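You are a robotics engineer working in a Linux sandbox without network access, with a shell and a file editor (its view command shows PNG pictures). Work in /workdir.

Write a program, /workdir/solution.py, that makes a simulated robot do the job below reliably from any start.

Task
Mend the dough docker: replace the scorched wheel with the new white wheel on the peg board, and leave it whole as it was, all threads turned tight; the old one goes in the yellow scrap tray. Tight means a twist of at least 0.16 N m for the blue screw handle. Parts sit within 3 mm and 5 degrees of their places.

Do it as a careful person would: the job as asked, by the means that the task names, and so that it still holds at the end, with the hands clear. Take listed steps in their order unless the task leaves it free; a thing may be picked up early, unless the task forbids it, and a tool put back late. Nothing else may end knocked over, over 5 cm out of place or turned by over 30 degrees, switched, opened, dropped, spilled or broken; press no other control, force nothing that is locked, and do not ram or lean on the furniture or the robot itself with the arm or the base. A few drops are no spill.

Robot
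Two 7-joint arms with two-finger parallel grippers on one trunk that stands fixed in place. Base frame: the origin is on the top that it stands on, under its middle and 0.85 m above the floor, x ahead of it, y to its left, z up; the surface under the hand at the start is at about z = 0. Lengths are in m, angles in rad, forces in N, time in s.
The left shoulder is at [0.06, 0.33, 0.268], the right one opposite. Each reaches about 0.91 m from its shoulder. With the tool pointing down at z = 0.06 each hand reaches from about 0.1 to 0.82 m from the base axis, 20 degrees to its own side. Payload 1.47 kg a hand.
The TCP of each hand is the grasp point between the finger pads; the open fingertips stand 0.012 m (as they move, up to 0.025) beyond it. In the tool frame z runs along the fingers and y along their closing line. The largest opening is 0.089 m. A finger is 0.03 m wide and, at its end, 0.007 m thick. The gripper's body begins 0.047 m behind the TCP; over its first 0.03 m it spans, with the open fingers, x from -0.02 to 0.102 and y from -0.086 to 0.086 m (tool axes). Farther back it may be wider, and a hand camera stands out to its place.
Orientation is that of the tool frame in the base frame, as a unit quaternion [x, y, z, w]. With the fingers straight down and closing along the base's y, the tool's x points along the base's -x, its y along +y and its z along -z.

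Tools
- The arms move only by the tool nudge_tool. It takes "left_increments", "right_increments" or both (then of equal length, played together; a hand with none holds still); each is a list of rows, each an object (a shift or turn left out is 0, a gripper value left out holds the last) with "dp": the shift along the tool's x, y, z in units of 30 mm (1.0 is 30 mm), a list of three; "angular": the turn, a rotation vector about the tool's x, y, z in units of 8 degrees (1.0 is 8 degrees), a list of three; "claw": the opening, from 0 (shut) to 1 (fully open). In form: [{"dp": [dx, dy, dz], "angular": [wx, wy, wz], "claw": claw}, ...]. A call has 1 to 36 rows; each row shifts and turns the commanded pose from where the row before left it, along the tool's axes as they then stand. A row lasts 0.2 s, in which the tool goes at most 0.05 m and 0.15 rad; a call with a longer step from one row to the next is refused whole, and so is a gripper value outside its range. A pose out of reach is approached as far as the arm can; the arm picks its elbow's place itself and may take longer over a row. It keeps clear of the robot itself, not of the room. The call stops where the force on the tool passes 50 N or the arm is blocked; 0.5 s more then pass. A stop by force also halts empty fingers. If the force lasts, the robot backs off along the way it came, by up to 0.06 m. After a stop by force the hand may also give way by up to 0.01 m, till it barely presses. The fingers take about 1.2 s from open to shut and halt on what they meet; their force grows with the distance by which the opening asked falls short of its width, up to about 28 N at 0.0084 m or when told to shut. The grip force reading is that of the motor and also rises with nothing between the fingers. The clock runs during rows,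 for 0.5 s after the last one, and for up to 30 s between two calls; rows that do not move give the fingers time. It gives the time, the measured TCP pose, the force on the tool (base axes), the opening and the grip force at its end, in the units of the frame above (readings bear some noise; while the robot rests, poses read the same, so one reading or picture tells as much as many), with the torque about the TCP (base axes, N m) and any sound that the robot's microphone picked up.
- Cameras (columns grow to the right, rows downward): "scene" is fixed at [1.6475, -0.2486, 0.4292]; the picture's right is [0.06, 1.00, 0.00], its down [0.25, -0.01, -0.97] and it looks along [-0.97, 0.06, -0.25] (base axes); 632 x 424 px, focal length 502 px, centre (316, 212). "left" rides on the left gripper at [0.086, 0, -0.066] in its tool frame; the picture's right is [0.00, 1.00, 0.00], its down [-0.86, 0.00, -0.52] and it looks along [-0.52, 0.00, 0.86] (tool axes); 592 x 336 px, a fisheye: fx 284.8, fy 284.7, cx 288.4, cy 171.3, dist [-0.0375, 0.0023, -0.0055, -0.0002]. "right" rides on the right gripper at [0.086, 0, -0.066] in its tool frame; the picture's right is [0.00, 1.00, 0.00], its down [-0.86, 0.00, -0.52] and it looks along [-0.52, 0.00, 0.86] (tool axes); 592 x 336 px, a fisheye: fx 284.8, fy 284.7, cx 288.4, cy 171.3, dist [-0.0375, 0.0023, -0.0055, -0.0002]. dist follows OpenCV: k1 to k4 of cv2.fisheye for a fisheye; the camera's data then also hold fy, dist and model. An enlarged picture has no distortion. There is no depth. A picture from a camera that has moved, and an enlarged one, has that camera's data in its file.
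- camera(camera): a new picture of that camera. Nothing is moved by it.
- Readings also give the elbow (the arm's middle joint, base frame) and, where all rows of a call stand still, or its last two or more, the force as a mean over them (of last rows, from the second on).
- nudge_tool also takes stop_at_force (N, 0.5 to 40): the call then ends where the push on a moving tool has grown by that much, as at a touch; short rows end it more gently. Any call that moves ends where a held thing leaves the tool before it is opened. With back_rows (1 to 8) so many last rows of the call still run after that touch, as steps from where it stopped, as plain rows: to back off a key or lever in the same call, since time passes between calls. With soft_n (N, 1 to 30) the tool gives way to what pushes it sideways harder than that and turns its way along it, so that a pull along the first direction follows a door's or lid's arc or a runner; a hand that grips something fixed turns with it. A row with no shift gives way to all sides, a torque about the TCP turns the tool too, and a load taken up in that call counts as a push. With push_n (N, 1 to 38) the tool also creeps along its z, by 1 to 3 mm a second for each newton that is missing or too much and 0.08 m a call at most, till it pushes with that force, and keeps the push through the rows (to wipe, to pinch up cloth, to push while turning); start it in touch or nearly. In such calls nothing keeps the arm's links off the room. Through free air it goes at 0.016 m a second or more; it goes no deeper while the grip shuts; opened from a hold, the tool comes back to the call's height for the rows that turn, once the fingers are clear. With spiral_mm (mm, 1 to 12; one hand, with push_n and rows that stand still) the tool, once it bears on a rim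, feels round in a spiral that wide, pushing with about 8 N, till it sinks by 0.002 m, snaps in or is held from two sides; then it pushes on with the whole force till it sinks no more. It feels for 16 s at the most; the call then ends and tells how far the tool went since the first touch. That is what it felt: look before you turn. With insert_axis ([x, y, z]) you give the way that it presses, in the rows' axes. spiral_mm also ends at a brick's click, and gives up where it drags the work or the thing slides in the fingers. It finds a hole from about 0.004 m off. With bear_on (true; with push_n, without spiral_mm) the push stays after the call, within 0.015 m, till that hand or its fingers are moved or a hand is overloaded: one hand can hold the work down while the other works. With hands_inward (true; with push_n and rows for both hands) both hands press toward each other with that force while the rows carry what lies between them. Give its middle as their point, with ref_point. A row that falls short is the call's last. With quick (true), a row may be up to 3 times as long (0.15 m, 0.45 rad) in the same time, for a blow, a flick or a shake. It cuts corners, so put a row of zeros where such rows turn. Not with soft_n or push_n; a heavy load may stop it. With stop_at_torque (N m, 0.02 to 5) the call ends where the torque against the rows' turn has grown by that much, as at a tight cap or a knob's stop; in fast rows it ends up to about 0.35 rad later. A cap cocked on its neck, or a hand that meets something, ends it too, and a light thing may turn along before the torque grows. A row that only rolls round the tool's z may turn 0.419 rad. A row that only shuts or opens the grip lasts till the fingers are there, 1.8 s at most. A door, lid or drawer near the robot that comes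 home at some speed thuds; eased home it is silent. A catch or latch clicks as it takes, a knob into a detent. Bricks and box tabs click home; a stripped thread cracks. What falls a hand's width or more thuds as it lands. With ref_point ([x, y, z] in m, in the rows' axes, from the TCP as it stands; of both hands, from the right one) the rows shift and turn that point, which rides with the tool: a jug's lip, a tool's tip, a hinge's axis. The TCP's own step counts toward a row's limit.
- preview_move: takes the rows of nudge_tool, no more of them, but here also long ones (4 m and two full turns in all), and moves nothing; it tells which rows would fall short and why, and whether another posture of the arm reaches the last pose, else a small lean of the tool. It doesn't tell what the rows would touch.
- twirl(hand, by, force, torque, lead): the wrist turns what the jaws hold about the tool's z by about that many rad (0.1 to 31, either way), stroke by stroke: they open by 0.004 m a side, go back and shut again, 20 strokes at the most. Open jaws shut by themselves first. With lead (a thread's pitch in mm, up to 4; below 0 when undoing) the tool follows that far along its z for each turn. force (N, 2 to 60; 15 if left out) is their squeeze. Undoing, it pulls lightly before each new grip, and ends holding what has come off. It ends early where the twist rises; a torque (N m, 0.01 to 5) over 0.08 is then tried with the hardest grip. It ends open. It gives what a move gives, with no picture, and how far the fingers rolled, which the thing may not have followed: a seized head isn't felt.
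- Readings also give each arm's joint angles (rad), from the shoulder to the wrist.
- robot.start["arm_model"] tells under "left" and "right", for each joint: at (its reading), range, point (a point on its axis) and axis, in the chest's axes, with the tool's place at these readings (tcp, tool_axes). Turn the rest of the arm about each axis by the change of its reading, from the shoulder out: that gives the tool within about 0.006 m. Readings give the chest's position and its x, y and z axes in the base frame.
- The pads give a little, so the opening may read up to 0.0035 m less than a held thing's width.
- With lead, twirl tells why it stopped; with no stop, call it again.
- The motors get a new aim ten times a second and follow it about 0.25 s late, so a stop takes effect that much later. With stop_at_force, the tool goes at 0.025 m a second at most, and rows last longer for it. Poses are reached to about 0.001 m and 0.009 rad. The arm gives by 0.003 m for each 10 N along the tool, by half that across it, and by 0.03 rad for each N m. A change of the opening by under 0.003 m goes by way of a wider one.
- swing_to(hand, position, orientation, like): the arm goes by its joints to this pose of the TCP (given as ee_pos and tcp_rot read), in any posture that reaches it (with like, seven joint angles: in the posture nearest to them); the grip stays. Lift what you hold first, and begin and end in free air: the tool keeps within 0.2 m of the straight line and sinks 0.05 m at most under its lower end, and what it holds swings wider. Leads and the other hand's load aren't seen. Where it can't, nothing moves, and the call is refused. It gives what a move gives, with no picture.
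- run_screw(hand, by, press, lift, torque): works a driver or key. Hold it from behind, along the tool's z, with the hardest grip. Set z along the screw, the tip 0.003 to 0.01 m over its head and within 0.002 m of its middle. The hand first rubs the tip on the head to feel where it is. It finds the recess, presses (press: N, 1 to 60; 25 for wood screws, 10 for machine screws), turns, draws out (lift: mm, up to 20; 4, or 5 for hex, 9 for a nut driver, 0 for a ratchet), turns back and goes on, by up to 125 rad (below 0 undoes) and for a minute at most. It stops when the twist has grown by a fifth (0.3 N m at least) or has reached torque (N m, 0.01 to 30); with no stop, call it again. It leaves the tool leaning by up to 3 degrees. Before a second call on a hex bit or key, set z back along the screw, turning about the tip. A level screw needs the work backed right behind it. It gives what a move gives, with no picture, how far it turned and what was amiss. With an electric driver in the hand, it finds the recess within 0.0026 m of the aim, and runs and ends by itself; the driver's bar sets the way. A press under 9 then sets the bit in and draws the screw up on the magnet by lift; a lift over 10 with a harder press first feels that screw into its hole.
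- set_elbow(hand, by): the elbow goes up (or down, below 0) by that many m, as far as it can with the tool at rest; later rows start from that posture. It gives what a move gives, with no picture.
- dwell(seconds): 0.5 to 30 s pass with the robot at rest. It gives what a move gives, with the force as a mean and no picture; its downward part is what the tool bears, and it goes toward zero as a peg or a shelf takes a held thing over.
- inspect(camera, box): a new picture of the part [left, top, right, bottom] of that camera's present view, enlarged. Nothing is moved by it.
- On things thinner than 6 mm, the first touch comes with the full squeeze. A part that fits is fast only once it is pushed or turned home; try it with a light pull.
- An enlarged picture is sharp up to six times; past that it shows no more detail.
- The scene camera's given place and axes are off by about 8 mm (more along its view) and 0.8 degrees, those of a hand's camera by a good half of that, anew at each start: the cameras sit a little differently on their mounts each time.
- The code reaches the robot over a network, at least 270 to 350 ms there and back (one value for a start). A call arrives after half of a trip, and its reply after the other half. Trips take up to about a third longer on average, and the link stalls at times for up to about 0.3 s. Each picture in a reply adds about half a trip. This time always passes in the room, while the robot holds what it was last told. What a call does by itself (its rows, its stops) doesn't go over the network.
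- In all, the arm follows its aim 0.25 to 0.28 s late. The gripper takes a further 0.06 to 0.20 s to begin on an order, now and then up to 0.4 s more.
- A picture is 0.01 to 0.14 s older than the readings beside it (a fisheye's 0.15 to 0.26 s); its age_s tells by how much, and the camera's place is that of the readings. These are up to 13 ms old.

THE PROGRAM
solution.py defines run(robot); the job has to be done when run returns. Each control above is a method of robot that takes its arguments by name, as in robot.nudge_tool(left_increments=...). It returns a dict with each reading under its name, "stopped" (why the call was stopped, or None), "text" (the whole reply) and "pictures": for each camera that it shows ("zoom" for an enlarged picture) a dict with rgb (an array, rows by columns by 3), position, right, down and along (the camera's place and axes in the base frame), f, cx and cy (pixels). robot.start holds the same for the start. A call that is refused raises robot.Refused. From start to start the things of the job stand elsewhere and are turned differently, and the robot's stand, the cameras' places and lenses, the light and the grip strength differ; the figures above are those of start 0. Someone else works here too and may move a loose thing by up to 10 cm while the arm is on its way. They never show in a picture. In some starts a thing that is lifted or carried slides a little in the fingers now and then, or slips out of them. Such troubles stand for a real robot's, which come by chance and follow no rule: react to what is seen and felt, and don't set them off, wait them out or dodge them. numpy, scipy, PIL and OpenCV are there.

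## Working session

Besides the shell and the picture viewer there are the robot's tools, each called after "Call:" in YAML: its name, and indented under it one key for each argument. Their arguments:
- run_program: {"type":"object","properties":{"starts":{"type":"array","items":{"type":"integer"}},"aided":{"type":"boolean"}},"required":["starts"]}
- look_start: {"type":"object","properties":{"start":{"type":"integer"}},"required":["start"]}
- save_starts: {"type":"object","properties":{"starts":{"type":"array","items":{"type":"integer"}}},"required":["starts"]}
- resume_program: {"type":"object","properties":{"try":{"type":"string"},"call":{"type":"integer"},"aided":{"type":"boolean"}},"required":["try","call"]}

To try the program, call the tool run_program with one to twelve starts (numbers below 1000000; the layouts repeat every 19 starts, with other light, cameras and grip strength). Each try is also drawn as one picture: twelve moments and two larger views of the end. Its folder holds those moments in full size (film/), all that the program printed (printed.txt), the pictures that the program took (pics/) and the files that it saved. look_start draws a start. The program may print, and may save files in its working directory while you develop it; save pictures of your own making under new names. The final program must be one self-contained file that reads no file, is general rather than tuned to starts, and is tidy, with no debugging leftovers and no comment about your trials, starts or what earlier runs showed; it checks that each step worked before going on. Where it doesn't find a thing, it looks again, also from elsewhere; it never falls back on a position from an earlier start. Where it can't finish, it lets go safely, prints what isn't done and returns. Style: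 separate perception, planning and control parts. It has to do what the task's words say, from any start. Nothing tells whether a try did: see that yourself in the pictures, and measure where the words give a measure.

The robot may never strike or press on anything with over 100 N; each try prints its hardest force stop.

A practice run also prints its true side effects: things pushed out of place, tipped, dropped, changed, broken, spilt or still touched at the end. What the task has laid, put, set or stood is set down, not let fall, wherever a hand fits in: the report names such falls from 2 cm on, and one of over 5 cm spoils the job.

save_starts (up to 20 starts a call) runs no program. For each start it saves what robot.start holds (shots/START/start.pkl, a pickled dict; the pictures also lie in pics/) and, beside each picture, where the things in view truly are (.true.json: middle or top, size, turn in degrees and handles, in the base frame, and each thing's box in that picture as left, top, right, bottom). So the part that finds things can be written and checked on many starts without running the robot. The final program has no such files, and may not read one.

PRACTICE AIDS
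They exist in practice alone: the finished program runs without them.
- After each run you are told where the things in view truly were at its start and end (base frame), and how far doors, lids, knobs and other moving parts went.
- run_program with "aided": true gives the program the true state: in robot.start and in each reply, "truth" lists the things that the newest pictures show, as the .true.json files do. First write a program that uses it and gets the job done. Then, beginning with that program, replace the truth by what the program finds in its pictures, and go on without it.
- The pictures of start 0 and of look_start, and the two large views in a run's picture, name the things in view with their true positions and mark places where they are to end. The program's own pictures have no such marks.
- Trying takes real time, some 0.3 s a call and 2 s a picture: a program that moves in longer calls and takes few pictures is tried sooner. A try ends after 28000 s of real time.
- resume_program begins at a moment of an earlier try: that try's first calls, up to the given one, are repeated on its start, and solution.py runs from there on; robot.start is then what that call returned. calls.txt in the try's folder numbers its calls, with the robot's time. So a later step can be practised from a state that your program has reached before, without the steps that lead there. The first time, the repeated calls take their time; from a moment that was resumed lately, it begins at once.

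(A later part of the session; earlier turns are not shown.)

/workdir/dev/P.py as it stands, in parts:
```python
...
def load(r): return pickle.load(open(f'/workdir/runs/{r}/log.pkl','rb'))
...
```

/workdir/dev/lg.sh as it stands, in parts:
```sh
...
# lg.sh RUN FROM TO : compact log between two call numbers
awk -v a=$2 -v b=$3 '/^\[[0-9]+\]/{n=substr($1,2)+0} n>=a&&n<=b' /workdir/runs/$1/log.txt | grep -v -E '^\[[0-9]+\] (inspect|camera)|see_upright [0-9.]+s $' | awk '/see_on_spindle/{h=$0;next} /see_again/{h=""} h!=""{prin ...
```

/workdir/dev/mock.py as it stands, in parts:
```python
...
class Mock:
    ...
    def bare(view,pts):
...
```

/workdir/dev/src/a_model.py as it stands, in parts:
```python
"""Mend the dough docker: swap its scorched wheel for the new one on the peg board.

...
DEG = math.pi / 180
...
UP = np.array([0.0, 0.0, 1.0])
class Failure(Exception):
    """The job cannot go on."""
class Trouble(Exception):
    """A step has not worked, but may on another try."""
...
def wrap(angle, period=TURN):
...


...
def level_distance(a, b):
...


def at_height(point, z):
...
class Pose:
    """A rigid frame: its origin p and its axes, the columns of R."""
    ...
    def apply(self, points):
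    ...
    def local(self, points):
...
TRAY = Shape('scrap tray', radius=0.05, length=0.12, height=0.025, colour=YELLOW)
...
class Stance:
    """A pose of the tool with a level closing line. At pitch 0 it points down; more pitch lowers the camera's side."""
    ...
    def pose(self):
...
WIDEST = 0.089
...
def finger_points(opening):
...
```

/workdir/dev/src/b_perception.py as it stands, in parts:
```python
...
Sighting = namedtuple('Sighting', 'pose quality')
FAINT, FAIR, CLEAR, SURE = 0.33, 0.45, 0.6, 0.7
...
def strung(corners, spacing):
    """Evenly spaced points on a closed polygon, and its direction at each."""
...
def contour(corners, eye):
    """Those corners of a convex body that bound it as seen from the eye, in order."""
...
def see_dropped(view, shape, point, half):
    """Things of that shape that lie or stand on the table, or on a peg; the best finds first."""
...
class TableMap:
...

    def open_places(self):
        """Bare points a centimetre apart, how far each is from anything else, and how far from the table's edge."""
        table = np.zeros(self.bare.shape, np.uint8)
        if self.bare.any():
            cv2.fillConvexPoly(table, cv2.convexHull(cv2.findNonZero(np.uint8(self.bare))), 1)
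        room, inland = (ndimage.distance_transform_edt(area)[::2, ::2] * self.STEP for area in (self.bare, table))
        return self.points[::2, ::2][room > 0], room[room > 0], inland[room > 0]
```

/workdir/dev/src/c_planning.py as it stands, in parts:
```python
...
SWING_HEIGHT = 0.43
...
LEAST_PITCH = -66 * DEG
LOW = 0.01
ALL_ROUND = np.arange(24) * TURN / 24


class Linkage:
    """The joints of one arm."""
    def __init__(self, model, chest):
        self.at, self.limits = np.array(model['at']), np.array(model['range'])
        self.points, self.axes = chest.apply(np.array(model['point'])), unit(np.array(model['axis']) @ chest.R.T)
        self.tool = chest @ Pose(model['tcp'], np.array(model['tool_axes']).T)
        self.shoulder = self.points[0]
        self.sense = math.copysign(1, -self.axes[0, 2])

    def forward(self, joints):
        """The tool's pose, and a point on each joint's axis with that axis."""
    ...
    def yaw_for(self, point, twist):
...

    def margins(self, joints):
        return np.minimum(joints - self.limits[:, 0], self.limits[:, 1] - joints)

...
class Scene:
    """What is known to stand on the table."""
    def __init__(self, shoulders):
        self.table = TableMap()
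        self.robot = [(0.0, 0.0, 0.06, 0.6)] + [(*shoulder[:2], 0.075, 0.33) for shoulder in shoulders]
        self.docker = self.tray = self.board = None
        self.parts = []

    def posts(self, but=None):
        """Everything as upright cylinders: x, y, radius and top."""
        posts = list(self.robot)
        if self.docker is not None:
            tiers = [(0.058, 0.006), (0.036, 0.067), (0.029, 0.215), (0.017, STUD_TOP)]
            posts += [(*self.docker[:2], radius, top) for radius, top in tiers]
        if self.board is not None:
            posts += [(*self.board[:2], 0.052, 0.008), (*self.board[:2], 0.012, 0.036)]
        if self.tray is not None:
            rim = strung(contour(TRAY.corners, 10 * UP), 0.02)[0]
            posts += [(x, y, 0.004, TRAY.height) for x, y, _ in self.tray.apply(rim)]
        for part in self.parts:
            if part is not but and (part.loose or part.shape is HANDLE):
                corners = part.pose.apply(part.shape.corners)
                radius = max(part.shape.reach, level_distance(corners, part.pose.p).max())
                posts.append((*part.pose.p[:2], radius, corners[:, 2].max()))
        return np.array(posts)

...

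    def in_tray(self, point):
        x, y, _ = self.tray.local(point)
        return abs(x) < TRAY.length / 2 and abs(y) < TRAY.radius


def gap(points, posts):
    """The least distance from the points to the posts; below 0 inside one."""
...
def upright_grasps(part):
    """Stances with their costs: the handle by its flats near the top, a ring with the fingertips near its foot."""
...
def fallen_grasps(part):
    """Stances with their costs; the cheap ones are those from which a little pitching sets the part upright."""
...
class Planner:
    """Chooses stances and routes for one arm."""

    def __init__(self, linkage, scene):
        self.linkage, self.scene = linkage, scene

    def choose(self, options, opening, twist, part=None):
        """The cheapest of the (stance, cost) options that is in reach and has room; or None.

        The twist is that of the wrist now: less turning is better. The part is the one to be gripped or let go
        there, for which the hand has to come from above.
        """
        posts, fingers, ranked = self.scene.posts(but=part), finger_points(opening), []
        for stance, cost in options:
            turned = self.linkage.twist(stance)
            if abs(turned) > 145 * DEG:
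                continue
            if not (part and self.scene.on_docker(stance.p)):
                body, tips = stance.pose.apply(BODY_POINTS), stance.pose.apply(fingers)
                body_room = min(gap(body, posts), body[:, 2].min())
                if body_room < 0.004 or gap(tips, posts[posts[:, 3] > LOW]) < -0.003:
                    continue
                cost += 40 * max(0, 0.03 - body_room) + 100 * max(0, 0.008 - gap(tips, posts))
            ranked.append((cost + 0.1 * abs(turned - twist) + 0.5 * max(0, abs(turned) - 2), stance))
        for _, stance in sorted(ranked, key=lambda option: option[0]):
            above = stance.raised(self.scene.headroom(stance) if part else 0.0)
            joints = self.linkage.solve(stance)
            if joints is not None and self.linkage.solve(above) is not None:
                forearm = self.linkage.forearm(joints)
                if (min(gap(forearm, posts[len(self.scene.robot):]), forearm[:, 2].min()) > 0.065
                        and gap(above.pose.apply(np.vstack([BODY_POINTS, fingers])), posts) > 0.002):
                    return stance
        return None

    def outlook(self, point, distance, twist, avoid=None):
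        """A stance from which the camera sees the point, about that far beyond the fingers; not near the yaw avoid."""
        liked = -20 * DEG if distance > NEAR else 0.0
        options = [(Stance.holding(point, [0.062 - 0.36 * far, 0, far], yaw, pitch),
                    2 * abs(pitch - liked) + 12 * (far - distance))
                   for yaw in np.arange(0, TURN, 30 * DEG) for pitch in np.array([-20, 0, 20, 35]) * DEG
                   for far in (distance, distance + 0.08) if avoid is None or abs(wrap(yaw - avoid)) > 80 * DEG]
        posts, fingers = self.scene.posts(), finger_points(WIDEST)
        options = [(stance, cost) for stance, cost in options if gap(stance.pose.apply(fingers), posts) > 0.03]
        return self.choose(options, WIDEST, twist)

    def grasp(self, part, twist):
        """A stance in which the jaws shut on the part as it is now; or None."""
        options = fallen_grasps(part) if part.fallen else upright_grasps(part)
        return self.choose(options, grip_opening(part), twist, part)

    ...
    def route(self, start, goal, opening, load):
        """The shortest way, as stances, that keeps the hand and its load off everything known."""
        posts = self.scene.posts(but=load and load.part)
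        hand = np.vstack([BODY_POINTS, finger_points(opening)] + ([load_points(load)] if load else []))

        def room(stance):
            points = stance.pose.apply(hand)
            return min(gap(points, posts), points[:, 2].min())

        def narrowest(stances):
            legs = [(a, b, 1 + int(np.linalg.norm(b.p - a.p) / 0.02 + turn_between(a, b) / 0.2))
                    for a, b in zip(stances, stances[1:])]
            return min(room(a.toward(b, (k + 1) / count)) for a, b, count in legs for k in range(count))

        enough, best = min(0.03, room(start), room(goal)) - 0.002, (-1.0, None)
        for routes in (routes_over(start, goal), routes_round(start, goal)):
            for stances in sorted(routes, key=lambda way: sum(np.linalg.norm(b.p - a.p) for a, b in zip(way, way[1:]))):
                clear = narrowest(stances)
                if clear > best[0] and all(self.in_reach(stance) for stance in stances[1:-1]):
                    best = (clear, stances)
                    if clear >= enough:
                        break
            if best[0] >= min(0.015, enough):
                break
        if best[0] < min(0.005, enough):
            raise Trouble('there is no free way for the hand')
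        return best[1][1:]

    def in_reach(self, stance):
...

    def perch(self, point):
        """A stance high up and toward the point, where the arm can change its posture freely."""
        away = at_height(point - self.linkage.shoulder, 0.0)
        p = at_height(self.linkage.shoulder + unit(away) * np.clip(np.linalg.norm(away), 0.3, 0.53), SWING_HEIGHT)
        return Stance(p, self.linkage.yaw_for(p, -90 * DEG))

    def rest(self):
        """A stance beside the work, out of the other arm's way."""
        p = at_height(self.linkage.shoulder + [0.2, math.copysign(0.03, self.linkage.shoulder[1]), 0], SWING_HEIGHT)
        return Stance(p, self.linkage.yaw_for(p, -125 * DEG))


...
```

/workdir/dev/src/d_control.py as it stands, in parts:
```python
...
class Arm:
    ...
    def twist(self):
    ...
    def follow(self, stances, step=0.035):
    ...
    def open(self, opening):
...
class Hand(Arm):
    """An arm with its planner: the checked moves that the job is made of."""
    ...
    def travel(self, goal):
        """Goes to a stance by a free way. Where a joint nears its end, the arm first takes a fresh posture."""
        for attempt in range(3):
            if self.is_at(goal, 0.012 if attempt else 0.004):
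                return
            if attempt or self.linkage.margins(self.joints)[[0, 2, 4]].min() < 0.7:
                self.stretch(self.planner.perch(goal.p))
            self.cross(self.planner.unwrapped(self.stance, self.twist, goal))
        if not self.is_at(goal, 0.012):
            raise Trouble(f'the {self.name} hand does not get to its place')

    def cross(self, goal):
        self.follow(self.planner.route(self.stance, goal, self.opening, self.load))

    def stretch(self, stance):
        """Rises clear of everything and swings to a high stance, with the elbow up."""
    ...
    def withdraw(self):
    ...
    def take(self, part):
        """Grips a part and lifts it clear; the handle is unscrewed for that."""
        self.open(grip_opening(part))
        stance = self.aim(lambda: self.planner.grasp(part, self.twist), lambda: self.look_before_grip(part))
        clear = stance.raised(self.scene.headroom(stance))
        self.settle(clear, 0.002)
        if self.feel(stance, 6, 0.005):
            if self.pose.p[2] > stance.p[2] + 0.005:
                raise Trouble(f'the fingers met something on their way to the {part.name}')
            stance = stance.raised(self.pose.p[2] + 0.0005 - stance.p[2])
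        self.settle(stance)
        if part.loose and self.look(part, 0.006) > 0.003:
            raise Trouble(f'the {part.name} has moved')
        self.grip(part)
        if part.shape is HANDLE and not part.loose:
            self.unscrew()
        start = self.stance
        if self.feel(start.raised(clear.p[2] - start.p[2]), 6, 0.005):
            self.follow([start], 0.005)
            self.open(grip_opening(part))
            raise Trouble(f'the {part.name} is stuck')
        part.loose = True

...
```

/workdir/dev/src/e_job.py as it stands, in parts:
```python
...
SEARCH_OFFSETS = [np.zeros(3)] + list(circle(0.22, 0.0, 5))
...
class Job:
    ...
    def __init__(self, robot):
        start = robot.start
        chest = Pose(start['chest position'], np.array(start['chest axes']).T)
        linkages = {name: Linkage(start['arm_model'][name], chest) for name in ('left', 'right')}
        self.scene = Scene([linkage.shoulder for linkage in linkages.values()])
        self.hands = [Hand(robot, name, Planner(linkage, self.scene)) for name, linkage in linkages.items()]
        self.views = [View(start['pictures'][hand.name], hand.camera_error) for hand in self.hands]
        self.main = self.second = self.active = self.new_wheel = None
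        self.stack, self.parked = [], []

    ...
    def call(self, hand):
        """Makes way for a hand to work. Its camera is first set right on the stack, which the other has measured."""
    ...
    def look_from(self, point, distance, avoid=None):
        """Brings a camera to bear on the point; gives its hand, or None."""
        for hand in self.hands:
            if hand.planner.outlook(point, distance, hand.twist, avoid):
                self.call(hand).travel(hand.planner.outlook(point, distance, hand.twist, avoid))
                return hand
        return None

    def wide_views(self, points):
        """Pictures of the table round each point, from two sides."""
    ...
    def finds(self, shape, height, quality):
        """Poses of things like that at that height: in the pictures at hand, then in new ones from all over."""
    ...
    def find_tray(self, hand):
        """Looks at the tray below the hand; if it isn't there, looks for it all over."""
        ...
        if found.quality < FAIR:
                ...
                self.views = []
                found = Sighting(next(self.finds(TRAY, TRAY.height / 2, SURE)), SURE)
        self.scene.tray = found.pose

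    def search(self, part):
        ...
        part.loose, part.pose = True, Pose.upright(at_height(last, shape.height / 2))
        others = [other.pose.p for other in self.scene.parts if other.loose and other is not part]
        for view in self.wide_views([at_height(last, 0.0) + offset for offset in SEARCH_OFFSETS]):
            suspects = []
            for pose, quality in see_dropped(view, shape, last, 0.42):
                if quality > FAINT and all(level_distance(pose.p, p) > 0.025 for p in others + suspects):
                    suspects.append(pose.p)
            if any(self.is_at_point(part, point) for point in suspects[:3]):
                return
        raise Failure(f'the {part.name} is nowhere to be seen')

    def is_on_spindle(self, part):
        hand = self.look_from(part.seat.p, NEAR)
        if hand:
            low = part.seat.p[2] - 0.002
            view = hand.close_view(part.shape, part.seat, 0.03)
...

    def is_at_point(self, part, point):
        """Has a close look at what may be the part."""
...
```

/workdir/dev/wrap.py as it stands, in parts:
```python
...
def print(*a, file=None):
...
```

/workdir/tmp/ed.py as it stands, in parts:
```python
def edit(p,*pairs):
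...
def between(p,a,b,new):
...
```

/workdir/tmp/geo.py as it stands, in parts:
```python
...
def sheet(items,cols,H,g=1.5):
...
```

```bash
cd /workdir; awk '/^\[1(2[3-9]|3[0-9]|4[0-4])\]/' runs/011_start35/log.txt | grep -v -E 'inspect|camera' | sed -E 's/ f [-0-9. ]+ tz [-0-9.]+//; s/left hand out of reach, approached as far as the arm can//' | cut -c1-200; echo; awk '/^\[3(5[0-9]|6[0-9]|7[0-5])\]/' runs/011_start37/log.txt | grep -v -E 'inspect|camera' | sed -E 's/ f [-0-9. ]+ tz [-0-9.]+//; s/left hand out of reach, approached as far as the arm can//' | cut -c1-200
```

```text
[123] 1262/331 l feel._nudge n16 p 0.2960 -0.0868 0.0311 y-112 p30 w 0.0420 q 0.5 0.4 0.5 2.4 1.0 0.3 1.2  
[124] 1264/333 l follow._nudge n3 p 0.2960 -0.0876 0.0311 y-112 p30 w 0.0417 q 0.5 0.4 0.5 2.4 1.0 0.3 1.2  
[126] 1271/335 l grip._nudge n1 p 0.2964 -0.0877 0.0311 y-113 p30 w 0.0301 q 0.5 0.4 0.5 2.4 1.0 0.3 1.2  
[127] 1279/339 l feel._nudge n15 p 0.2967 -0.0869 0.1050 y-113 p30 w 0.0301 q 0.5 0.1 0.4 2.4 0.9 0.5 1.4  
[128] 1286/344 l follow._nudge n17 p 0.3246 -0.1305 0.1422 y-180 p-56 w 0.0301 q 1.1 0.3 0.2 2.1 -1.3 1.1 2.3  
[130] 1300/349 l follow._nudge n19 p 0.3304 -0.1439 0.2990 y-129 p-55 w 0.0301 q 1.9 0.9 -1.0 1.1 -0.2 1.8 1.9  [': row 10 (row 10: the arm would meet the other arm; short by 0.001 m and 0.052 rad)']
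[131] 1302/350 l follow._nudge n10 p 0.3303 -0.1432 0.3054 y-129 p-53 w 0.0301 q 1.9 0.9 -0.9 1.1 -0.2 1.8 1.9  [': row 1 (row 1: the arm would meet the other arm; short by 0.01 m and 0.07 rad)']
[132] 1305/352 l follow._nudge n7 p 0.3304 -0.1432 0.3067 y-129 p-53 w 0.0301 q 1.9 0.9 -0.9 1.1 -0.2 1.8 1.9  [': row 1 (row 1: the arm would meet the other arm; short by 0.023 m and 0.0 rad)']
[133] 1307/353 l follow._nudge n6 p 0.3304 -0.1432 0.3067 y-129 p-53 w 0.0301 q 1.9 0.9 -0.9 1.1 -0.2 1.8 1.9  [': row 1 (row 1: the arm would meet the other arm; short by 0.019 m and 0.0 rad)']
[134] 1312/355 l follow._nudge n10 p 0.3300 -0.1451 0.2464 y-123 p-54 w 0.0301 q 1.9 1.2 -1.4 1.0 0.3 1.9 1.7  [": row 5 (row 5: the arm would meet the robot's body; short by 0.009 m and 0.0 rad)"]
[135] 1315/357 l follow._nudge n8 p 0.3290 -0.1425 0.2764 y-123 p-46 w 0.0301 q 1.9 1.1 -1.4 1.1 0.3 1.9 1.7  [': row 2 (row 2: the arm would meet the other arm; short by 0.016 m and 0.087 rad)']
[136] 1318/358 l follow._nudge n3 p 0.3290 -0.1426 0.2764 y-123 p-46 w 0.0301 q 1.9 1.1 -1.4 1.1 0.3 1.9 1.7  
[137] 1320/360 l open._nudge n1 p 0.3290 -0.1426 0.2764 y-123 p-46 w 0.0428 q 1.9 1.1 -1.4 1.1 0.3 1.9 1.7  ['heard: thud, thud']
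[138] 1322/361 l follow._nudge n6 p 0.3299 -0.1428 0.2783 y-123 p-46 w 0.0428 q 1.9 1.1 -1.4 1.0 0.3 1.9 1.7  [': row 1 (row 1: the arm would meet the other arm; short by 0.018 m and 0.0 rad)']
[139] 1324/362 l follow._nudge n8 p 0.3294 -0.1427 0.2776 y-123 p-46 w 0.0428 q 1.9 1.1 -1.4 1.0 0.3 1.9 1.7  [': row 1 (row 1: the arm would meet the other arm; short by 0.023 m and 0.105 rad)']
[140] 1326/363 l follow._nudge n9 p 0.3294 -0.1427 0.2776 y-123 p-46 w 0.0428 q 1.9 1.1 -1.4 1.0 0.3 1.9 1.7  [': row 1 (row 1: the arm would meet the other arm; short by 0.022 m and 0.122 rad)']
[141] 1328/365 l follow._nudge n9 p 0.3294 -0.1427 0.2776 y-123 p-46 w 0.0428 q 1.9 1.1 -1.4 1.0 0.3 1.9 1.7  [': row 1 (row 1: the arm would meet the other arm; short by 0.023 m and 0.0 rad)']
[142] 1330/366 l follow._nudge n6 p 0.3294 -0.1427 0.2776 y-123 p-46 w 0.0428 q 1.9 1.1 -1.4 1.0 0.3 1.9 1.7  [': row 1 (row 1: the arm would meet the other arm; short by 0.019 m and 0.0 rad)']
[143] 1332/367 l follow._nudge n12 p 0.3294 -0.1427 0.2776 y-123 p-46 w 0.0428 q 1.9 1.1 -1.4 1.0 0.3 1.9 1.7  [': row 1 (row 1: the arm would meet the other arm; short by 0.014 m and 0.122 rad)']
[144] 1334/368 l follow._nudge n9 p 0.3294 -0.1427 0.2776 y-123 p-46 w 0.0428 q 1.9 1.1 -1.4 1.0 0.3 1.9 1.7  [': row 1 (row 1: the arm would meet the other arm; short by 0.022 m and 0.122 rad)']

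[350] 2138/752 l follow._nudge n3 p 0.2872 -0.1071 0.0316 y-163 p30 w 0.0416 q 0.6 0.5 0.3 2.0 0.4 0.9 0.9  
[351] 2140/754 l follow._nudge n3 p 0.2861 -0.1073 0.0305 y-163 p30 w 0.0416 q 0.6 0.5 0.3 2.0 0.4 0.9 0.9  
[352] 2141/755 l follow._nudge n3 p 0.2871 -0.1073 0.0304 y-163 p30 w 0.0416 q 0.6 0.5 0.3 2.0 0.4 0.9 0.9  
[353] 2142/757 l follow._nudge n3 p 0.2870 -0.1074 0.0313 y-163 p30 w 0.0416 q 0.6 0.5 0.3 2.0 0.4 0.9 0.9  
[355] 2146/759 l grip._nudge n1 p 0.2869 -0.1073 0.0313 y-163 p30 w 0.0300 q 0.6 0.5 0.3 2.0 0.4 0.9 0.9  
[356] 2151/763 l feel._nudge n15 p 0.2855 -0.1057 0.1054 y-163 p30 w 0.0300 q 0.6 0.4 0.3 2.0 0.4 1.0 0.9  
[357] 2156/767 l follow._nudge n14 p 0.2767 -0.0603 0.1411 y-151 p-53 w 0.0300 q 1.2 0.3 0.2 2.1 -0.9 1.4 2.5  
[360] 2164/769 l follow._nudge n5 p 0.2767 -0.0603 0.1411 y-151 p-53 w 0.0300 q 1.2 0.3 0.2 2.1 -0.9 1.4 2.5  [': row 1 (row 1: the arm would meet the other arm; short by 0.016 m and 0.017 rad)']
[361] 2166/770 l follow._nudge n4 p 0.2767 -0.0603 0.1411 y-151 p-53 w 0.0300 q 1.2 0.3 0.2 2.1 -0.9 1.4 2.5  [': row 1 (row 1: the arm would meet the other arm; short by 0.019 m and 0.017 rad)']
[362] 2168/771 l follow._nudge n4 p 0.2767 -0.0603 0.1411 y-151 p-53 w 0.0300 q 1.2 0.3 0.2 2.1 -0.9 1.4 2.5  [': row 1 (row 1: the arm would meet the other arm; short by 0.02 m and 0.017 rad)']
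[363] 2170/772 l follow._nudge n4 p 0.2767 -0.0603 0.1411 y-151 p-53 w 0.0300 q 1.2 0.3 0.2 2.1 -0.9 1.4 2.5  [': row 1 (row 1: the arm would meet the other arm; short by 0.019 m and 0.017 rad)']
[364] 2173/775 l follow._nudge n6 p 0.2757 -0.0618 0.2167 y-150 p-53 w 0.0300 q 1.2 0.2 0.2 2.0 -0.9 1.5 2.3  
[365] 2177/776 l follow._nudge n5 p 0.2759 -0.0598 0.1587 y-150 p-55 w 0.0300 q 1.2 0.3 0.2 2.1 -0.9 1.4 2.5  [': row 3 (row 3: the arm would meet the other arm; short by 0.015 m and 0.0 rad)']
[366] 2181/779 l follow._nudge n10 p 0.2758 -0.0593 0.4290 y-150 p-0 w 0.0300 q 1.0 -0.1 0.1 1.5 0.0 1.7 1.6  
[367] 2190/784 l stretch.swing n0 p 0.2755 -0.0593 0.4299 y29 p0 w 0.0300 q 1.0 -0.1 0.1 1.5 0.0 1.7 -1.6  
[368] 2211/794 l follow._nudge n36 p 0.2787 -0.0580 0.1477 y-150 p-55 w 0.0300 q 0.9 0.4 0.6 2.1 -1.0 1.5 2.5  [': row 35 (row 35: the arm would meet the other arm; short by 0.006 m and 0.0 rad)']
[371] 2221/797 l follow._nudge n5 p 0.2786 -0.0576 0.1444 y-150 p-55 w 0.0300 q 0.9 0.4 0.6 2.1 -1.0 1.5 2.5  [': row 1 (row 1: the arm would meet the other arm; short by 0.016 m and 0.0 rad)']
[372] 2222/798 l follow._nudge n5 p 0.2786 -0.0574 0.1431 y-150 p-55 w 0.0300 q 0.9 0.4 0.6 2.1 -1.0 1.5 2.5  [': row 1 (row 1: the arm would meet the other arm; short by 0.013 m and 0.0 rad)']
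[373] 2225/799 l follow._nudge n5 p 0.2786 -0.0575 0.1432 y-150 p-55 w 0.0300 q 0.9 0.4 0.6 2.1 -1.0 1.5 2.5  [': row 1 (row 1: the arm would meet the other arm; short by 0.013 m and 0.0 rad)']
[374] 2227/800 l follow._nudge n5 p 0.2786 -0.0575 0.1432 y-150 p-55 w 0.0300 q 0.9 0.4 0.6 2.1 -1.0 1.5 2.5  [': row 1 (row 1: the arm would meet the other arm; short by 0.013 m and 0.0 rad)']
[375] 2231/802 l follow._nudge n6 p 0.2768 -0.0569 0.2173 y-150 p-55 w 0.0300 q 0.9 0.2 0.7 2.0 -0.9 1.6 2.4  
```

```bash
cd /workdir; cat runs/011_start31/printed.txt; n=$(grep -n 'DROP scorched' runs/011_start31/log.txt | tail -1 | cut -d: -f1); tail -n +$n runs/011_start31/log.txt | grep -v -E 'inspect|camera|see_upright' | sed -E 's/ f [-0-9. ]+ tz [-0-9.]+//; s/hand out of reach, approached as far as the arm can//; s/scorched wheel/SW/g; s/0\.([0-9]{3})[0-9]/.\1/g; s/ tilt 0.0//g' | cut -c1-230 | head -50
```

```text
Trying again: the handle slipped out of the left hand.
Trying again: the white wheel slipped out of the left hand.
Trying again: the scorched wheel slipped out of the right hand.
Trying again: the left hand does not get to its place.
Trying again: the scorched wheel is not where it was.
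Trying again: the left hand does not get to its place.
Trying again: the scorched wheel is not where it was.
Trying again: the left hand does not get to its place.
Trying again: the scorched wheel is not where it was.
Trying again: the left hand does not get to its place.
Trying again: the scorched wheel is not where it was.
Trying again: the left hand does not get to its place.
Stopped: the scorched wheel gives too much trouble. Not done: putting the scorched wheel in the tray; putting the new wheel and the other rings on; screwing the handle tight.
315 calls, 2559 s
DROP SW at .732 -.092 .126 rel 0.124 -0.149 0.127
[222] 2208/518 r follow._nudge n3 p .729 -.090 .145 y-44 p11 w .066 q 0.4 0.9 -0.1 0.9 -0.1 1.2 -1.9  
[223] 2210/519 r follow._nudge n3 p .729 -.090 .145 y-44 p11 w .066 q 0.4 0.9 -0.1 0.9 -0.1 1.2 -1.9  
Trying again: the SW slipped out of the right hand.
== recover SW
[224] 2212/521 r open._nudge n1 p .729 -.090 .145 y-44 p11 w .069 q 0.4 0.9 -0.1 0.9 -0.1 1.2 -1.9  
[225] 2214/522 r follow._nudge n5 p .729 -.090 .219 y-44 p11 w .069 q 0.4 1.0 -0.1 0.6 -0.1 1.5 -2.0  
== search SW
== stretch
[226] 2218/526 r follow._nudge n10 p .558 -.152 .428 y-44 p0 w .069 q 0.3 0.3 0.0 1.1 -0.0 1.8 -2.0  
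[227] 2221/528 r stretch.swing n0 p .260 -.360 .430 y-64 p0 w .069 q -0.1 -0.8 -0.0 2.1 -0.0 1.9 -2.2  
== stretch
[228] 2225/531 l stretch.swing n0 p .484 .011 .429 y53 p0 w .068 q 0.6 0.3 0.0 1.1 -0.0 1.8 -1.6  
[229] 2230/534 l follow._nudge n10 p .515 -.091 .348 y0 p20 w .068 q 0.7 0.3 0.2 1.4 -0.3 1.2 -2.2  
    see_dropped 0.7s ['SW q 0.30 p .731 -.104 .006 yaw -1 err 10.7 -1.6 -10.3 yaw 6 ttilt 22', 'SW q 0.27 p .707 -.101 .006 yaw 8 err -13.7 1.8 -10.1 yaw 15 ttilt 22', 'SW q 0.25 p .707 -.100 .006 yaw 20 err -13.8 2.4 -10.1 yaw -3
[231] 2241/540 l follow._nudge n36 p .574 -.010 .328 y73 p24 w .068 q 0.8 0.9 -0.1 0.4 -0.3 2.0 -1.3  ['left : row 11 (row 11: the arm is stretched; short by 0.01 m and 0.122 rad)']
== stretch
[232] 2244/542 l follow._nudge n6 p .498 .037 .430 y73 p0 w .068 q 0.6 0.3 0.0 1.1 -0.0 1.8 -1.3  
[233] 2247/544 l stretch.swing n0 p .581 .233 .429 y79 p0 w .068 q 0.2 0.3 0.0 1.1 -0.0 1.8 -1.6  
[234] 2252/547 l follow._nudge n29 p .622 .225 .387 y132 p10 w .068 q 0.3 0.8 -0.1 0.4 -0.0 2.1 -0.7  ['left : row 8 (row 8: the arm is stretched; short by 0.004 m and 0.07 rad)']
== stretch
[235] 2255/549 l follow._nudge n4 p .581 .236 .430 y132 p0 w .068 q 0.3 0.3 -0.1 1.1 0.0 1.8 -0.7  
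[236] 2258/551 l stretch.swing n0 p .581 .234 .430 y79 p0 w .068 q 0.2 0.3 -0.0 1.1 -0.0 1.8 -1.6  
[237] 2262/554 l follow._nudge n29 p .622 .227 .388 y132 p10 w .068 q 0.3 0.8 -0.1 0.4 -0.0 2.1 -0.7  ['left : row 8 (row 8: the arm is stretched; short by 0.005 m and 0.07 rad)']
Trying again: the left hand does not get to its place.
== recover SW
[238] 2264/555 l follow._nudge n4 p .620 .227 .388 y132 p10 w .068 q 0.3 0.8 -0.1 0.4 -0.0 2.1 -0.7  ['left : row 1 (row 1: the arm is stretched; short by 0.02 m and 0.0 rad)']
== stretch
[239] 2268/558 l follow._nudge n4 p .582 .233 .430 y132 p-0 w .068 q 0.3 0.3 -0.1 1.1 0.0 1.8 -0.7  
[240] 2272/560 l stretch.swing n0 p .260 .360 .429 y64 p-0 w .068 q -0.1 -0.8 -0.0 2.1 -0.0 1.9 -2.2  
== stretch
[241] 2277/564 r stretch.swing n0 p .484 -.012 .430 y-53 p0 w .069 q 0.6 0.3 0.0 1.1 -0.0 1.8 -1.6  
== take SW
[242] 2285/569 r follow._nudge n18 p .729 -.089 .098 y-165 p-0 w .069 q 0.4 1.1 -0.2 0.7 0.2 1.3 0.0  
    see_again 0.3s SW q 0.25 p .716 -.102 .006 yaw 14 err -4.2 0.7 -10.3 yaw -9 ttilt 22
Trying again: the SW is not where it was.
== recover SW
[244] 2290/571 r follow._nudge n5 p .728 -.089 .165 y-165 p-0 w .069 q 0.4 1.2 -0.2 0.4 0.2 1.6 0.0  ['right : row 3 (row 3: the arm is stretched; short by 0.009 m and 0.0 rad)']
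== search SW
== stretch
[245] 2297/576 r follow._nudge n12 p .559 -.148 .431 y-165 p0 w .069 q 0.6 0.3 -0.4 1.1 0.1 1.8 0.0  
[246] 2301/579 r stretch.swing n0 p .260 -.359 .430 y-63 p-0 w .069 q -0.1 -0.8 -0.0 2.1 -0.0 1.9 -2.1  
== stretch
[247] 2305/582 l stretch.swing n0 p .484 .012 .430 y53 p0 w .068 q 0.6 0.3 0.0 1.1 -0.0 1.8 -1.6  
[248] 2310/587 l follow._nudge n10 p .516 -.091 .346 y-0 p20 w .068 q 0.7 0.3 0.2 1.4 -0.3 1.2 -2.2  
    see_dropped 0.9s ['SW q 0.26 p .709 -.100 .006 yaw 15 err -11.8 2.7 -10.2 yaw -8 ttilt 22', 'SW q 0.24 p .732 -.098 .007 yaw -1 err 11.0 4.5 -10.0 yaw 6 ttilt 22', 'SW q 0.19 p .729 -.100 .006 yaw 6 err 8.0 2.3 -10.3 yaw 13 tt
[250] 2326/593 l follow._nudge n36 p .573 -.009 .328 y74 p24 w .068 q 0.8 0.9 -0.1 0.5 -0.3 2.0 -1.2  ['left : row 11 (row 11: the arm is stretched; short by 0.009 m and 0.105 rad)']
== stretch
[251] 2330/595 l follow._nudge n6 p .501 .036 .430 y74 p0 w .068 q 0.6 0.3 0.0 1.1 -0.0 1.8 -1.3  
[252] 2333/597 l stretch.swing n0 p .581 .233 .429 y79 p0 w .068 q 0.2 0.3 0.0 1.1 -0.0 1.8 -1.6  
```

```bash
cd /workdir/tmp; python3 - <<'EOF'
from geo import *
st=pickle.load(open('/workdir/shots/0/start.pkl','rb'))
chest=Pose(st['chest position'],np.array(st['chest axes']).T)
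L=Linkage(st['arm_model']['left'],chest)
print(np.round(L.limits,2))
for q in ([0.8,0.9,-0.1,0.4,-0.3,2.0,-1.3],[0.3,0.8,-0.1,0.4,0,2.1,-0.7],[0.3,0.8,0,0.72,0,1.2,0.7],[0.3,0.8,0,0.55,0.5,1.2,2.7],[0.3,0.3,0,2.1,0.5,1.2,2.7]):
    t,p,a=L.forward(np.array(q)); print(np.round(t.local(p[4:]),3).tolist(), np.round(np.linalg.norm(p[5]-p[1]),3), np.round(np.linalg.norm(t.apply(np.array([0,0,-0.27]))-L.shoulder),3), np.round(p[1]-p[0],3))
EOF
grep -h -o 'the arm is [a-z ]*\|would meet [a-z ]*\|joint [0-9] [a-z ]*' ../runs/01[01]*/log.txt | sort | uniq -c
```

```text
[[-3.05  3.05]
 [-2.02  2.06]
 [-3.05  3.05]
 [-0.05  3.16]
 [-3.05  3.05]
 [-1.66  3.11]
 [-3.05  3.05]]
[[-0.02, 0.073, -0.247], [-0.02, 0.073, -0.247], [0.0, 0.0, -0.15]] 0.649 0.724 [0. 0. 0.]
[[-0.058, 0.049, -0.247], [-0.058, 0.049, -0.247], [-0.0, 0.0, -0.15]] 0.649 0.721 [0. 0. 0.]
[[-0.058, -0.049, -0.247], [-0.058, -0.049, -0.247], [-0.0, 0.0, -0.15]] 0.641 0.717 [0. 0. 0.]
[[0.069, -0.032, -0.247], [0.069, -0.032, -0.247], [-0.0, 0.0, -0.15]] 0.647 0.72 [0. 0. 0.]
[[0.069, -0.032, -0.247], [0.069, -0.032, -0.247], [-0.0, 0.0, -0.15]] 0.43 0.502 [0. 0. 0.]
     34 the arm is stretched
     60 would meet the other arm
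      1 would meet the robot
```

```bash
cd /workdir; cat runs/011_start29/printed.txt;  n=$(grep -n 'DROP scorched' runs/011_start29/log.txt | tail -1 | cut -d: -f1); tail -n +$n runs/011_start29/log.txt | grep -v -E 'inspect|camera|see_upright' | sed -E 's/hand out of reach, approached as far as the arm can//; s/scorched wheel/SW/g; s/0\.([0-9]{3})[0-9]/.\1/g; s/ tilt 0.0//g; s/ q( -?[0-9]\.[0-9]){7}//' | cut -c1-170 | grep -E 'see_any|see_again|feel|spikes' | head -14; cd tmp; python3 - <<'EOF'
from geo import *
import re
ns=[int(l[1:l.index(']')]) for l in open('/workdir/runs/011_start29/log.txt') if re.match(r'\[\d+\] camera',l)]
print(ns)
ms=[int(l[1:l.index(']')]) for l in open('/workdir/runs/011_start29/log.txt') if re.match(r'\[\d+\] inspect',l)]
print(ms[-14:])
sheet([('011_start29',n) for n in ns[-2:]+ms[-2:]],2,336)
EOF
```

```text
Trying again: the handle slipped out of the left hand.
Trying again: the white wheel slipped out of the left hand.
Trying again: the white wheel slipped out of the left hand.
Trying again: the scorched wheel slipped out of the right hand.
Trying again: the scorched wheel slipped out of the right hand.
Trying again: the fingers met something on their way to the scorched wheel.
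Trying again: the fingers met something on their way to the scorched wheel.
Trying again: the fingers met something on their way to the scorched wheel.
Trying again: the fingers met something on their way to the scorched wheel.
Trying again: the fingers met something on their way to the scorched wheel.
Trying again: the fingers met something on their way to the scorched wheel.
Trying again: the fingers met something on their way to the scorched wheel.
Trying again: the fingers met something on their way to the scorched wheel.
Stopped: the scorched wheel gives too much trouble. Not done: putting the scorched wheel in the tray; putting the new wheel and the other rings on; screwing the handle tight.
312 calls, 2686 s
    see_any_way 0.3s SW q 0.98 p .742 -.194 .006 yaw 3 err 134.6 -250.0 -175.9 yaw -1 ttilt 0
    spikes_present 0.0s [63, 93, 153, 183, 213, 273]
    see_again 0.3s SW q 0.64 p .743 -.192 .005 yaw 1 err 135.3 -248.1 -176.7 yaw -3 ttilt 0
[276] 2578/738 r feel._nudge n15 p .746 -.191 .042 y-44 p-0 w .069 f -0.5 -1.4 1.5 tz -0.02 STOP row 14 the force on the tool chang 
    see_again 0.2s SW q 0.62 p .743 -.192 .005 yaw 8 err 135.2 -248.3 -176.8 yaw 4 ttilt 0
[281] 2594/749 r feel._nudge n15 p .744 -.193 .043 y-37 p-0 w .069 f -1.2 -0.8 1.7 tz 0.03 STOP row 14 the force on the tool chang 
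    see_again 0.2s SW q 0.80 p .743 -.192 .005 yaw 4 err 135.2 -248.1 -176.8 yaw 0 ttilt 0
[286] 2610/760 r feel._nudge n16 p .744 -.190 .043 y-41 p0 w .069 f -1.3 -0.4 1.7 tz 0.00 STOP row 15 the force on the tool chang 
    see_again 0.2s SW q 0.64 p .743 -.192 .005 yaw 0 err 135.3 -248.3 -177.0 yaw -4 ttilt 0
[291] 2623/771 r feel._nudge n15 p .742 -.191 .043 y-45 p-0 w .069 f -1.2 -0.1 1.6 tz -0.02 STOP row 14 the force on the tool chang 
    see_again 0.3s SW q 0.77 p .743 -.192 .005 yaw 4 err 135.4 -248.2 -176.9 yaw 0 ttilt 0
[296] 2640/782 r feel._nudge n16 p .744 -.193 .043 y-40 p0 w .069 f 0.5 -0.2 2.3 tz -0.02 STOP row 15 the force on the tool chang 
    see_again 0.2s SW q 0.79 p .743 -.192 .005 yaw 4 err 135.5 -248.1 -176.7 yaw 0 ttilt 0
[300] 2652/791 r feel._nudge n15 p .744 -.192 .043 y-40 p-0 w .069 f -0.2 -0.4 1.3 tz 0.04 STOP row 14 the force on the tool chang 
[12, 14, 109, 129, 156, 174, 189, 205, 243, 267]
[220, 226, 245, 250, 256, 269, 274, 279, 284, 289, 294, 299, 303, 308]
```

View /workdir/tmp/a.png

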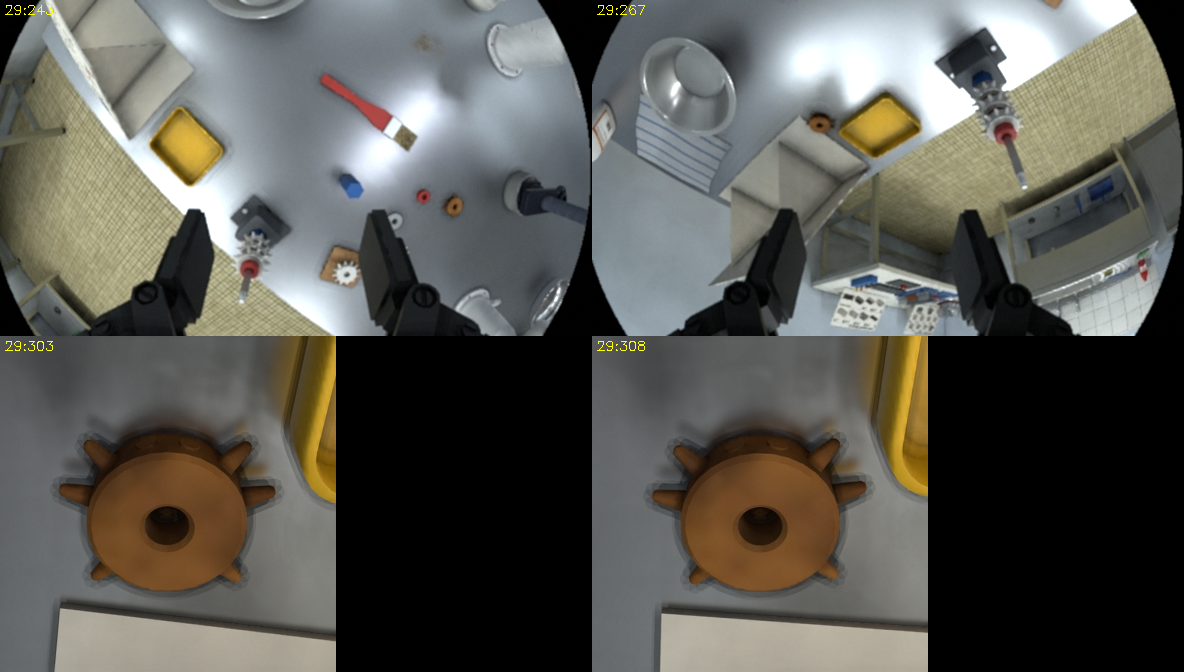

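```bash
cd /workdir/tmp; python3 - <<'EOF'
from ed import *
edit('src/c_planning.py',
'''LOW = 0.01
''','''LOW = 0.01
WRIST, WRIST_REACH = np.array([0.0, 0.0, -0.27]), 0.72
''',
'''        self.sense = math.copysign(1, -self.axes[0, 2])
''','''        self.sense = math.copysign(1, -self.axes[0, 2])
        self.resting = at_height(self.shoulder + [0.2, math.copysign(0.03, self.shoulder[1]), 0], SWING_HEIGHT)
''',
'''    def margins(self, joints):
''','''    def spare_reach(self, stance):
        return WRIST_REACH - np.linalg.norm(stance.pose.apply(WRIST) - self.shoulder)

    def margins(self, joints):
''',
'''        self.docker = self.tray = self.board = None
        self.parts = []
''','''        self.docker = self.tray = self.board = None
        self.parts, self.snags = [], []
''',
'''rim = strung(contour(TRAY.corners, 10 * UP), 0.02)[0]
            posts += [(x, y, 0.004, TRAY.height) for x, y, _ in self.tray.apply(rim)]''',
'''rim = strung(contour(TRAY.corners, 10 * UP), 0.01)[0]
            posts += [(x, y, 0.005, TRAY.height) for x, y, _ in self.tray.apply(rim)]''',
'''    def in_tray(self, point):
''','''    def snags_like(self, stance):
        """How often the fingers have met something on their way to a stance like this one."""
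        return sum(level_distance(snag.p, stance.p) < 0.03 and abs(wrap(snag.yaw - stance.yaw, math.pi)) < 25 * DEG
                   for snag in self.snags)

    def in_tray(self, point):
''',
'''    """Chooses stances and routes for one arm."""

    def __init__(self, linkage, scene):
        self.linkage, self.scene = linkage, scene
''','''    """Chooses stances and routes for one arm, while the other one rests."""

    def __init__(self, linkage, other, scene):
        self.linkage, self.scene = linkage, scene
        self.other_arm = [(*other.shoulder[:2], 0.14, 0.8), (*other.resting[:2], 0.12, 0.8)]

    def posts(self, but=None):
        return np.vstack([self.scene.posts(but), self.other_arm])
''',
'''posts, fingers, ranked = self.scene.posts(but=part), finger_points(opening), []''',
'''posts, fingers, ranked = self.posts(but=part), finger_points(opening), []''',
'''        posts, fingers = self.scene.posts(), finger_points(WIDEST)''','''        posts, fingers = self.posts(), finger_points(WIDEST)''',
'''        options = fallen_grasps(part) if part.fallen else upright_grasps(part)
''','''        options = [(stance, cost + 4 * self.scene.snags_like(stance))
                   for stance, cost in (fallen_grasps if part.fallen else upright_grasps)(part)]
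''',
'''        """The shortest way, as stances, that keeps the hand and its load off everything known."""
        posts = self.scene.posts(but=load and load.part)''',
'''        """The shortest way, as stances, that keeps the hand and its load off everything known; or None."""
        posts = self.posts(but=load and load.part)''',
'''            return min(gap(points, posts), points[:, 2].min())

''','''            return min(gap(points, posts), points[:, 2].min(), 0.03 + 5 * self.linkage.spare_reach(stance))

''',
'''        if best[0] < min(0.005, enough):
            raise Trouble('there is no free way for the hand')
        return best[1][1:]
''','''        return best[1][1:] if best[0] >= min(0.005, enough) else None
''',
'''    def perch(self, point):''','''    def perch(self, point, twist=-90 * DEG):''',
'''        return Stance(p, self.linkage.yaw_for(p, -90 * DEG))''','''        return Stance(p, self.linkage.yaw_for(p, twist))''',
'''        p = at_height(self.linkage.shoulder + [0.2, math.copysign(0.03, self.linkage.shoulder[1]), 0], SWING_HEIGHT)
        return Stance(p, self.linkage.yaw_for(p, -125 * DEG))''','''        return Stance(self.linkage.resting, self.linkage.yaw_for(self.linkage.resting, -125 * DEG))''',
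)
edit('src/d_control.py',
'''"""Goes to a stance by a free way. Where a joint nears its end, the arm first takes a fresh posture."""''',
'''"""Goes to a stance by a free way; by way of a fresh posture where that fails or a joint nears its end."""''',
'''self.stretch(self.planner.perch(goal.p))''','''self.stretch(self.planner.perch(goal.p, self.linkage.twist(goal)))''',
'''        self.follow(self.planner.route(self.stance, goal, self.opening, self.load))
''','''        route = self.planner.route(self.stance, goal, self.opening, self.load)
        if route:
            self.follow(route)
''',
'''            if self.pose.p[2] > stance.p[2] + 0.005:
''','''            if self.pose.p[2] > stance.p[2] + 0.005:
                self.scene.snags.append(stance)
''')
edit('src/e_job.py',
'''        linkages = {name: Linkage(start['arm_model'][name], chest) for name in ('left', 'right')}
        self.scene = Scene([linkage.shoulder for linkage in linkages.values()])
        self.hands = [Hand(robot, name, Planner(linkage, self.scene)) for name, linkage in linkages.items()]
''','''        left, right = (Linkage(start['arm_model'][name], chest) for name in ('left', 'right'))
        self.scene = Scene([left.shoulder, right.shoulder])
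        self.hands = [Hand(robot, 'left', Planner(left, right, self.scene)),
                      Hand(robot, 'right', Planner(right, left, self.scene))]
''',
'''        for hand in self.hands:
            if hand.planner.outlook(point, distance, hand.twist, avoid):
                self.call(hand).travel(hand.planner.outlook(point, distance, hand.twist, avoid))
                return hand
        return None
''','''        def remoteness(hand):
            return level_distance(hand.linkage.shoulder, point) + 0.2 * (hand is not self.active)

        for hand in sorted(self.hands, key=remoteness):
            stance = hand.planner.outlook(point, distance, hand.twist, avoid)
            if stance:
                try:
                    self.call(hand).travel(stance)
                    return hand
                except Lost:
                    raise
                except Trouble as trouble:
                    print(f'Looking from elsewhere: {trouble}.')
                    self.active.withdraw()
        return None
''',
'''                found = Sighting(next(self.finds(TRAY, TRAY.height / 2, SURE)), SURE)
''','''                found = Sighting(next(self.finds(TRAY, TRAY.height / 2, SURE)), SURE)
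                self.call(hand)
''')
between('src/e_job.py','''        others = [other.pose.p for other''','''    def is_on_spindle(''','''        others = [other.pose.p for other in self.scene.parts if other.loose and other is not part]
        below = [part.pose.p]
        for view in self.wide_views([at_height(last, 0.0) + offset for offset in SEARCH_OFFSETS]):
            seen = [found.pose.p for found in see_dropped(view, shape, last, 0.42) if found.quality > FAINT]
            suspects = []
            for point in seen[:1] + below + seen[1:]:
                if self.scene.table.holds(point) and all(level_distance(point, p) > 0.025 for p in others + suspects):
                    suspects.append(point)
            if any(self.is_at_point(part, point) for point in suspects[:3]):
                return
            below = []
        raise Failure(f'the {part.name} is nowhere to be seen')

''')
between('src/b_perception.py','''    def open_places(self):''',None,'''    def extent(self):
        """The table's outline as far as it is known: the hull of what has been seen bare."""
        table = np.zeros(self.bare.shape, np.uint8)
        if self.bare.any():
            cv2.fillConvexPoly(table, cv2.convexHull(cv2.findNonZero(np.uint8(self.bare))), 1)
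        return table > 0

    def holds(self, point):
        return bool(np.any(level_distance(self.points[self.extent()], point) < 0.08))

    def open_places(self):
        """Bare points a centimetre apart, how far each is from anything else, and how far from the table's edge."""
        room, inland = (ndimage.distance_transform_edt(area)[::2, ::2] * self.STEP
                        for area in (self.bare, self.extent()))
        return self.points[::2, ::2][room > 0], room[room > 0], inland[room > 0]
''')
EOF
cd /workdir; dev/build.sh; for r in runs/010_start* runs/011_start*; do echo -n "${r: -2}: "; awk '/== tighten/{t=1;printf "| ";next} t&&/tighten/{for(i=1;i<=NF;i++){if($i=="tz")tz=$(i+1); if($i~/^y-?[0-9]/)y=substr($i,2)}; printf "%s@%d ",tz,(y+720-135+30)%60-30; next} /==/{t=0}' $r/log.txt; grep -o 'see_again [0-9.]*s handle.*' $r/log.txt | tail -1 | grep -o 'yaw -\?[0-9]* err' | tr '\n' ' '; echo; done
```

```text
1788 solution.py
19: yaw 60 err 
20: | 0.15@13 0.16@11 0.19@8 0.20@6 0.25@5 0.26@3 0.26@1 yaw 16 err 
21: | 0.08@8 0.18@7 0.19@5 0.27@3 0.25@1 0.28@-1 yaw 15 err 
22: | 0.05@11 0.13@9 0.15@7 0.23@5 0.21@3 0.30@1 0.31@-1 0.31@-3 yaw 12 err 
23: | 0.19@11 0.19@9 0.24@7 0.21@5 0.26@3 0.29@1 0.32@-1 yaw 15 err 
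24: | -0.03@10 0.19@9 0.21@7 0.25@5 0.21@3 0.23@1 0.31@-1 0.26@-3 yaw 14 err 
25: | 0.08@12 0.19@10 0.18@8 0.22@6 0.23@4 0.26@2 yaw 17 err 
26: yaw 45 err 
27: | 0.07@8 0.18@7 0.21@5 0.23@3 0.25@1 0.29@-1 yaw 14 err 
28: | 0.02@11 0.18@9 0.23@7 0.22@5 0.29@3 yaw 19 err 
29: yaw -61 err 
30: | 0.01@12 0.19@10 0.17@8 0.23@6 0.23@4 0.27@2 yaw 17 err 
31: yaw -180 err 
32: | 0.03@10 0.16@8 0.21@6 0.25@4 0.20@2 0.27@0 0.28@-2 0.32@-4 yaw 11 err 
33: yaw -180 err 
34: | 0.11@11 0.15@10 0.16@8 0.19@6 0.23@4 0.28@2 0.24@0 yaw 15 err 
35: yaw 158 err 
36: | -0.02@3 -0.01@1 0.00@-1 0.22@-3 0.33@-5 0.24@-7 yaw 9 err 
37: yaw 107 err 
38: | 0.08@11 0.12@9 0.21@7 0.26@5 0.27@3 0.24@1 yaw -43 err 
```

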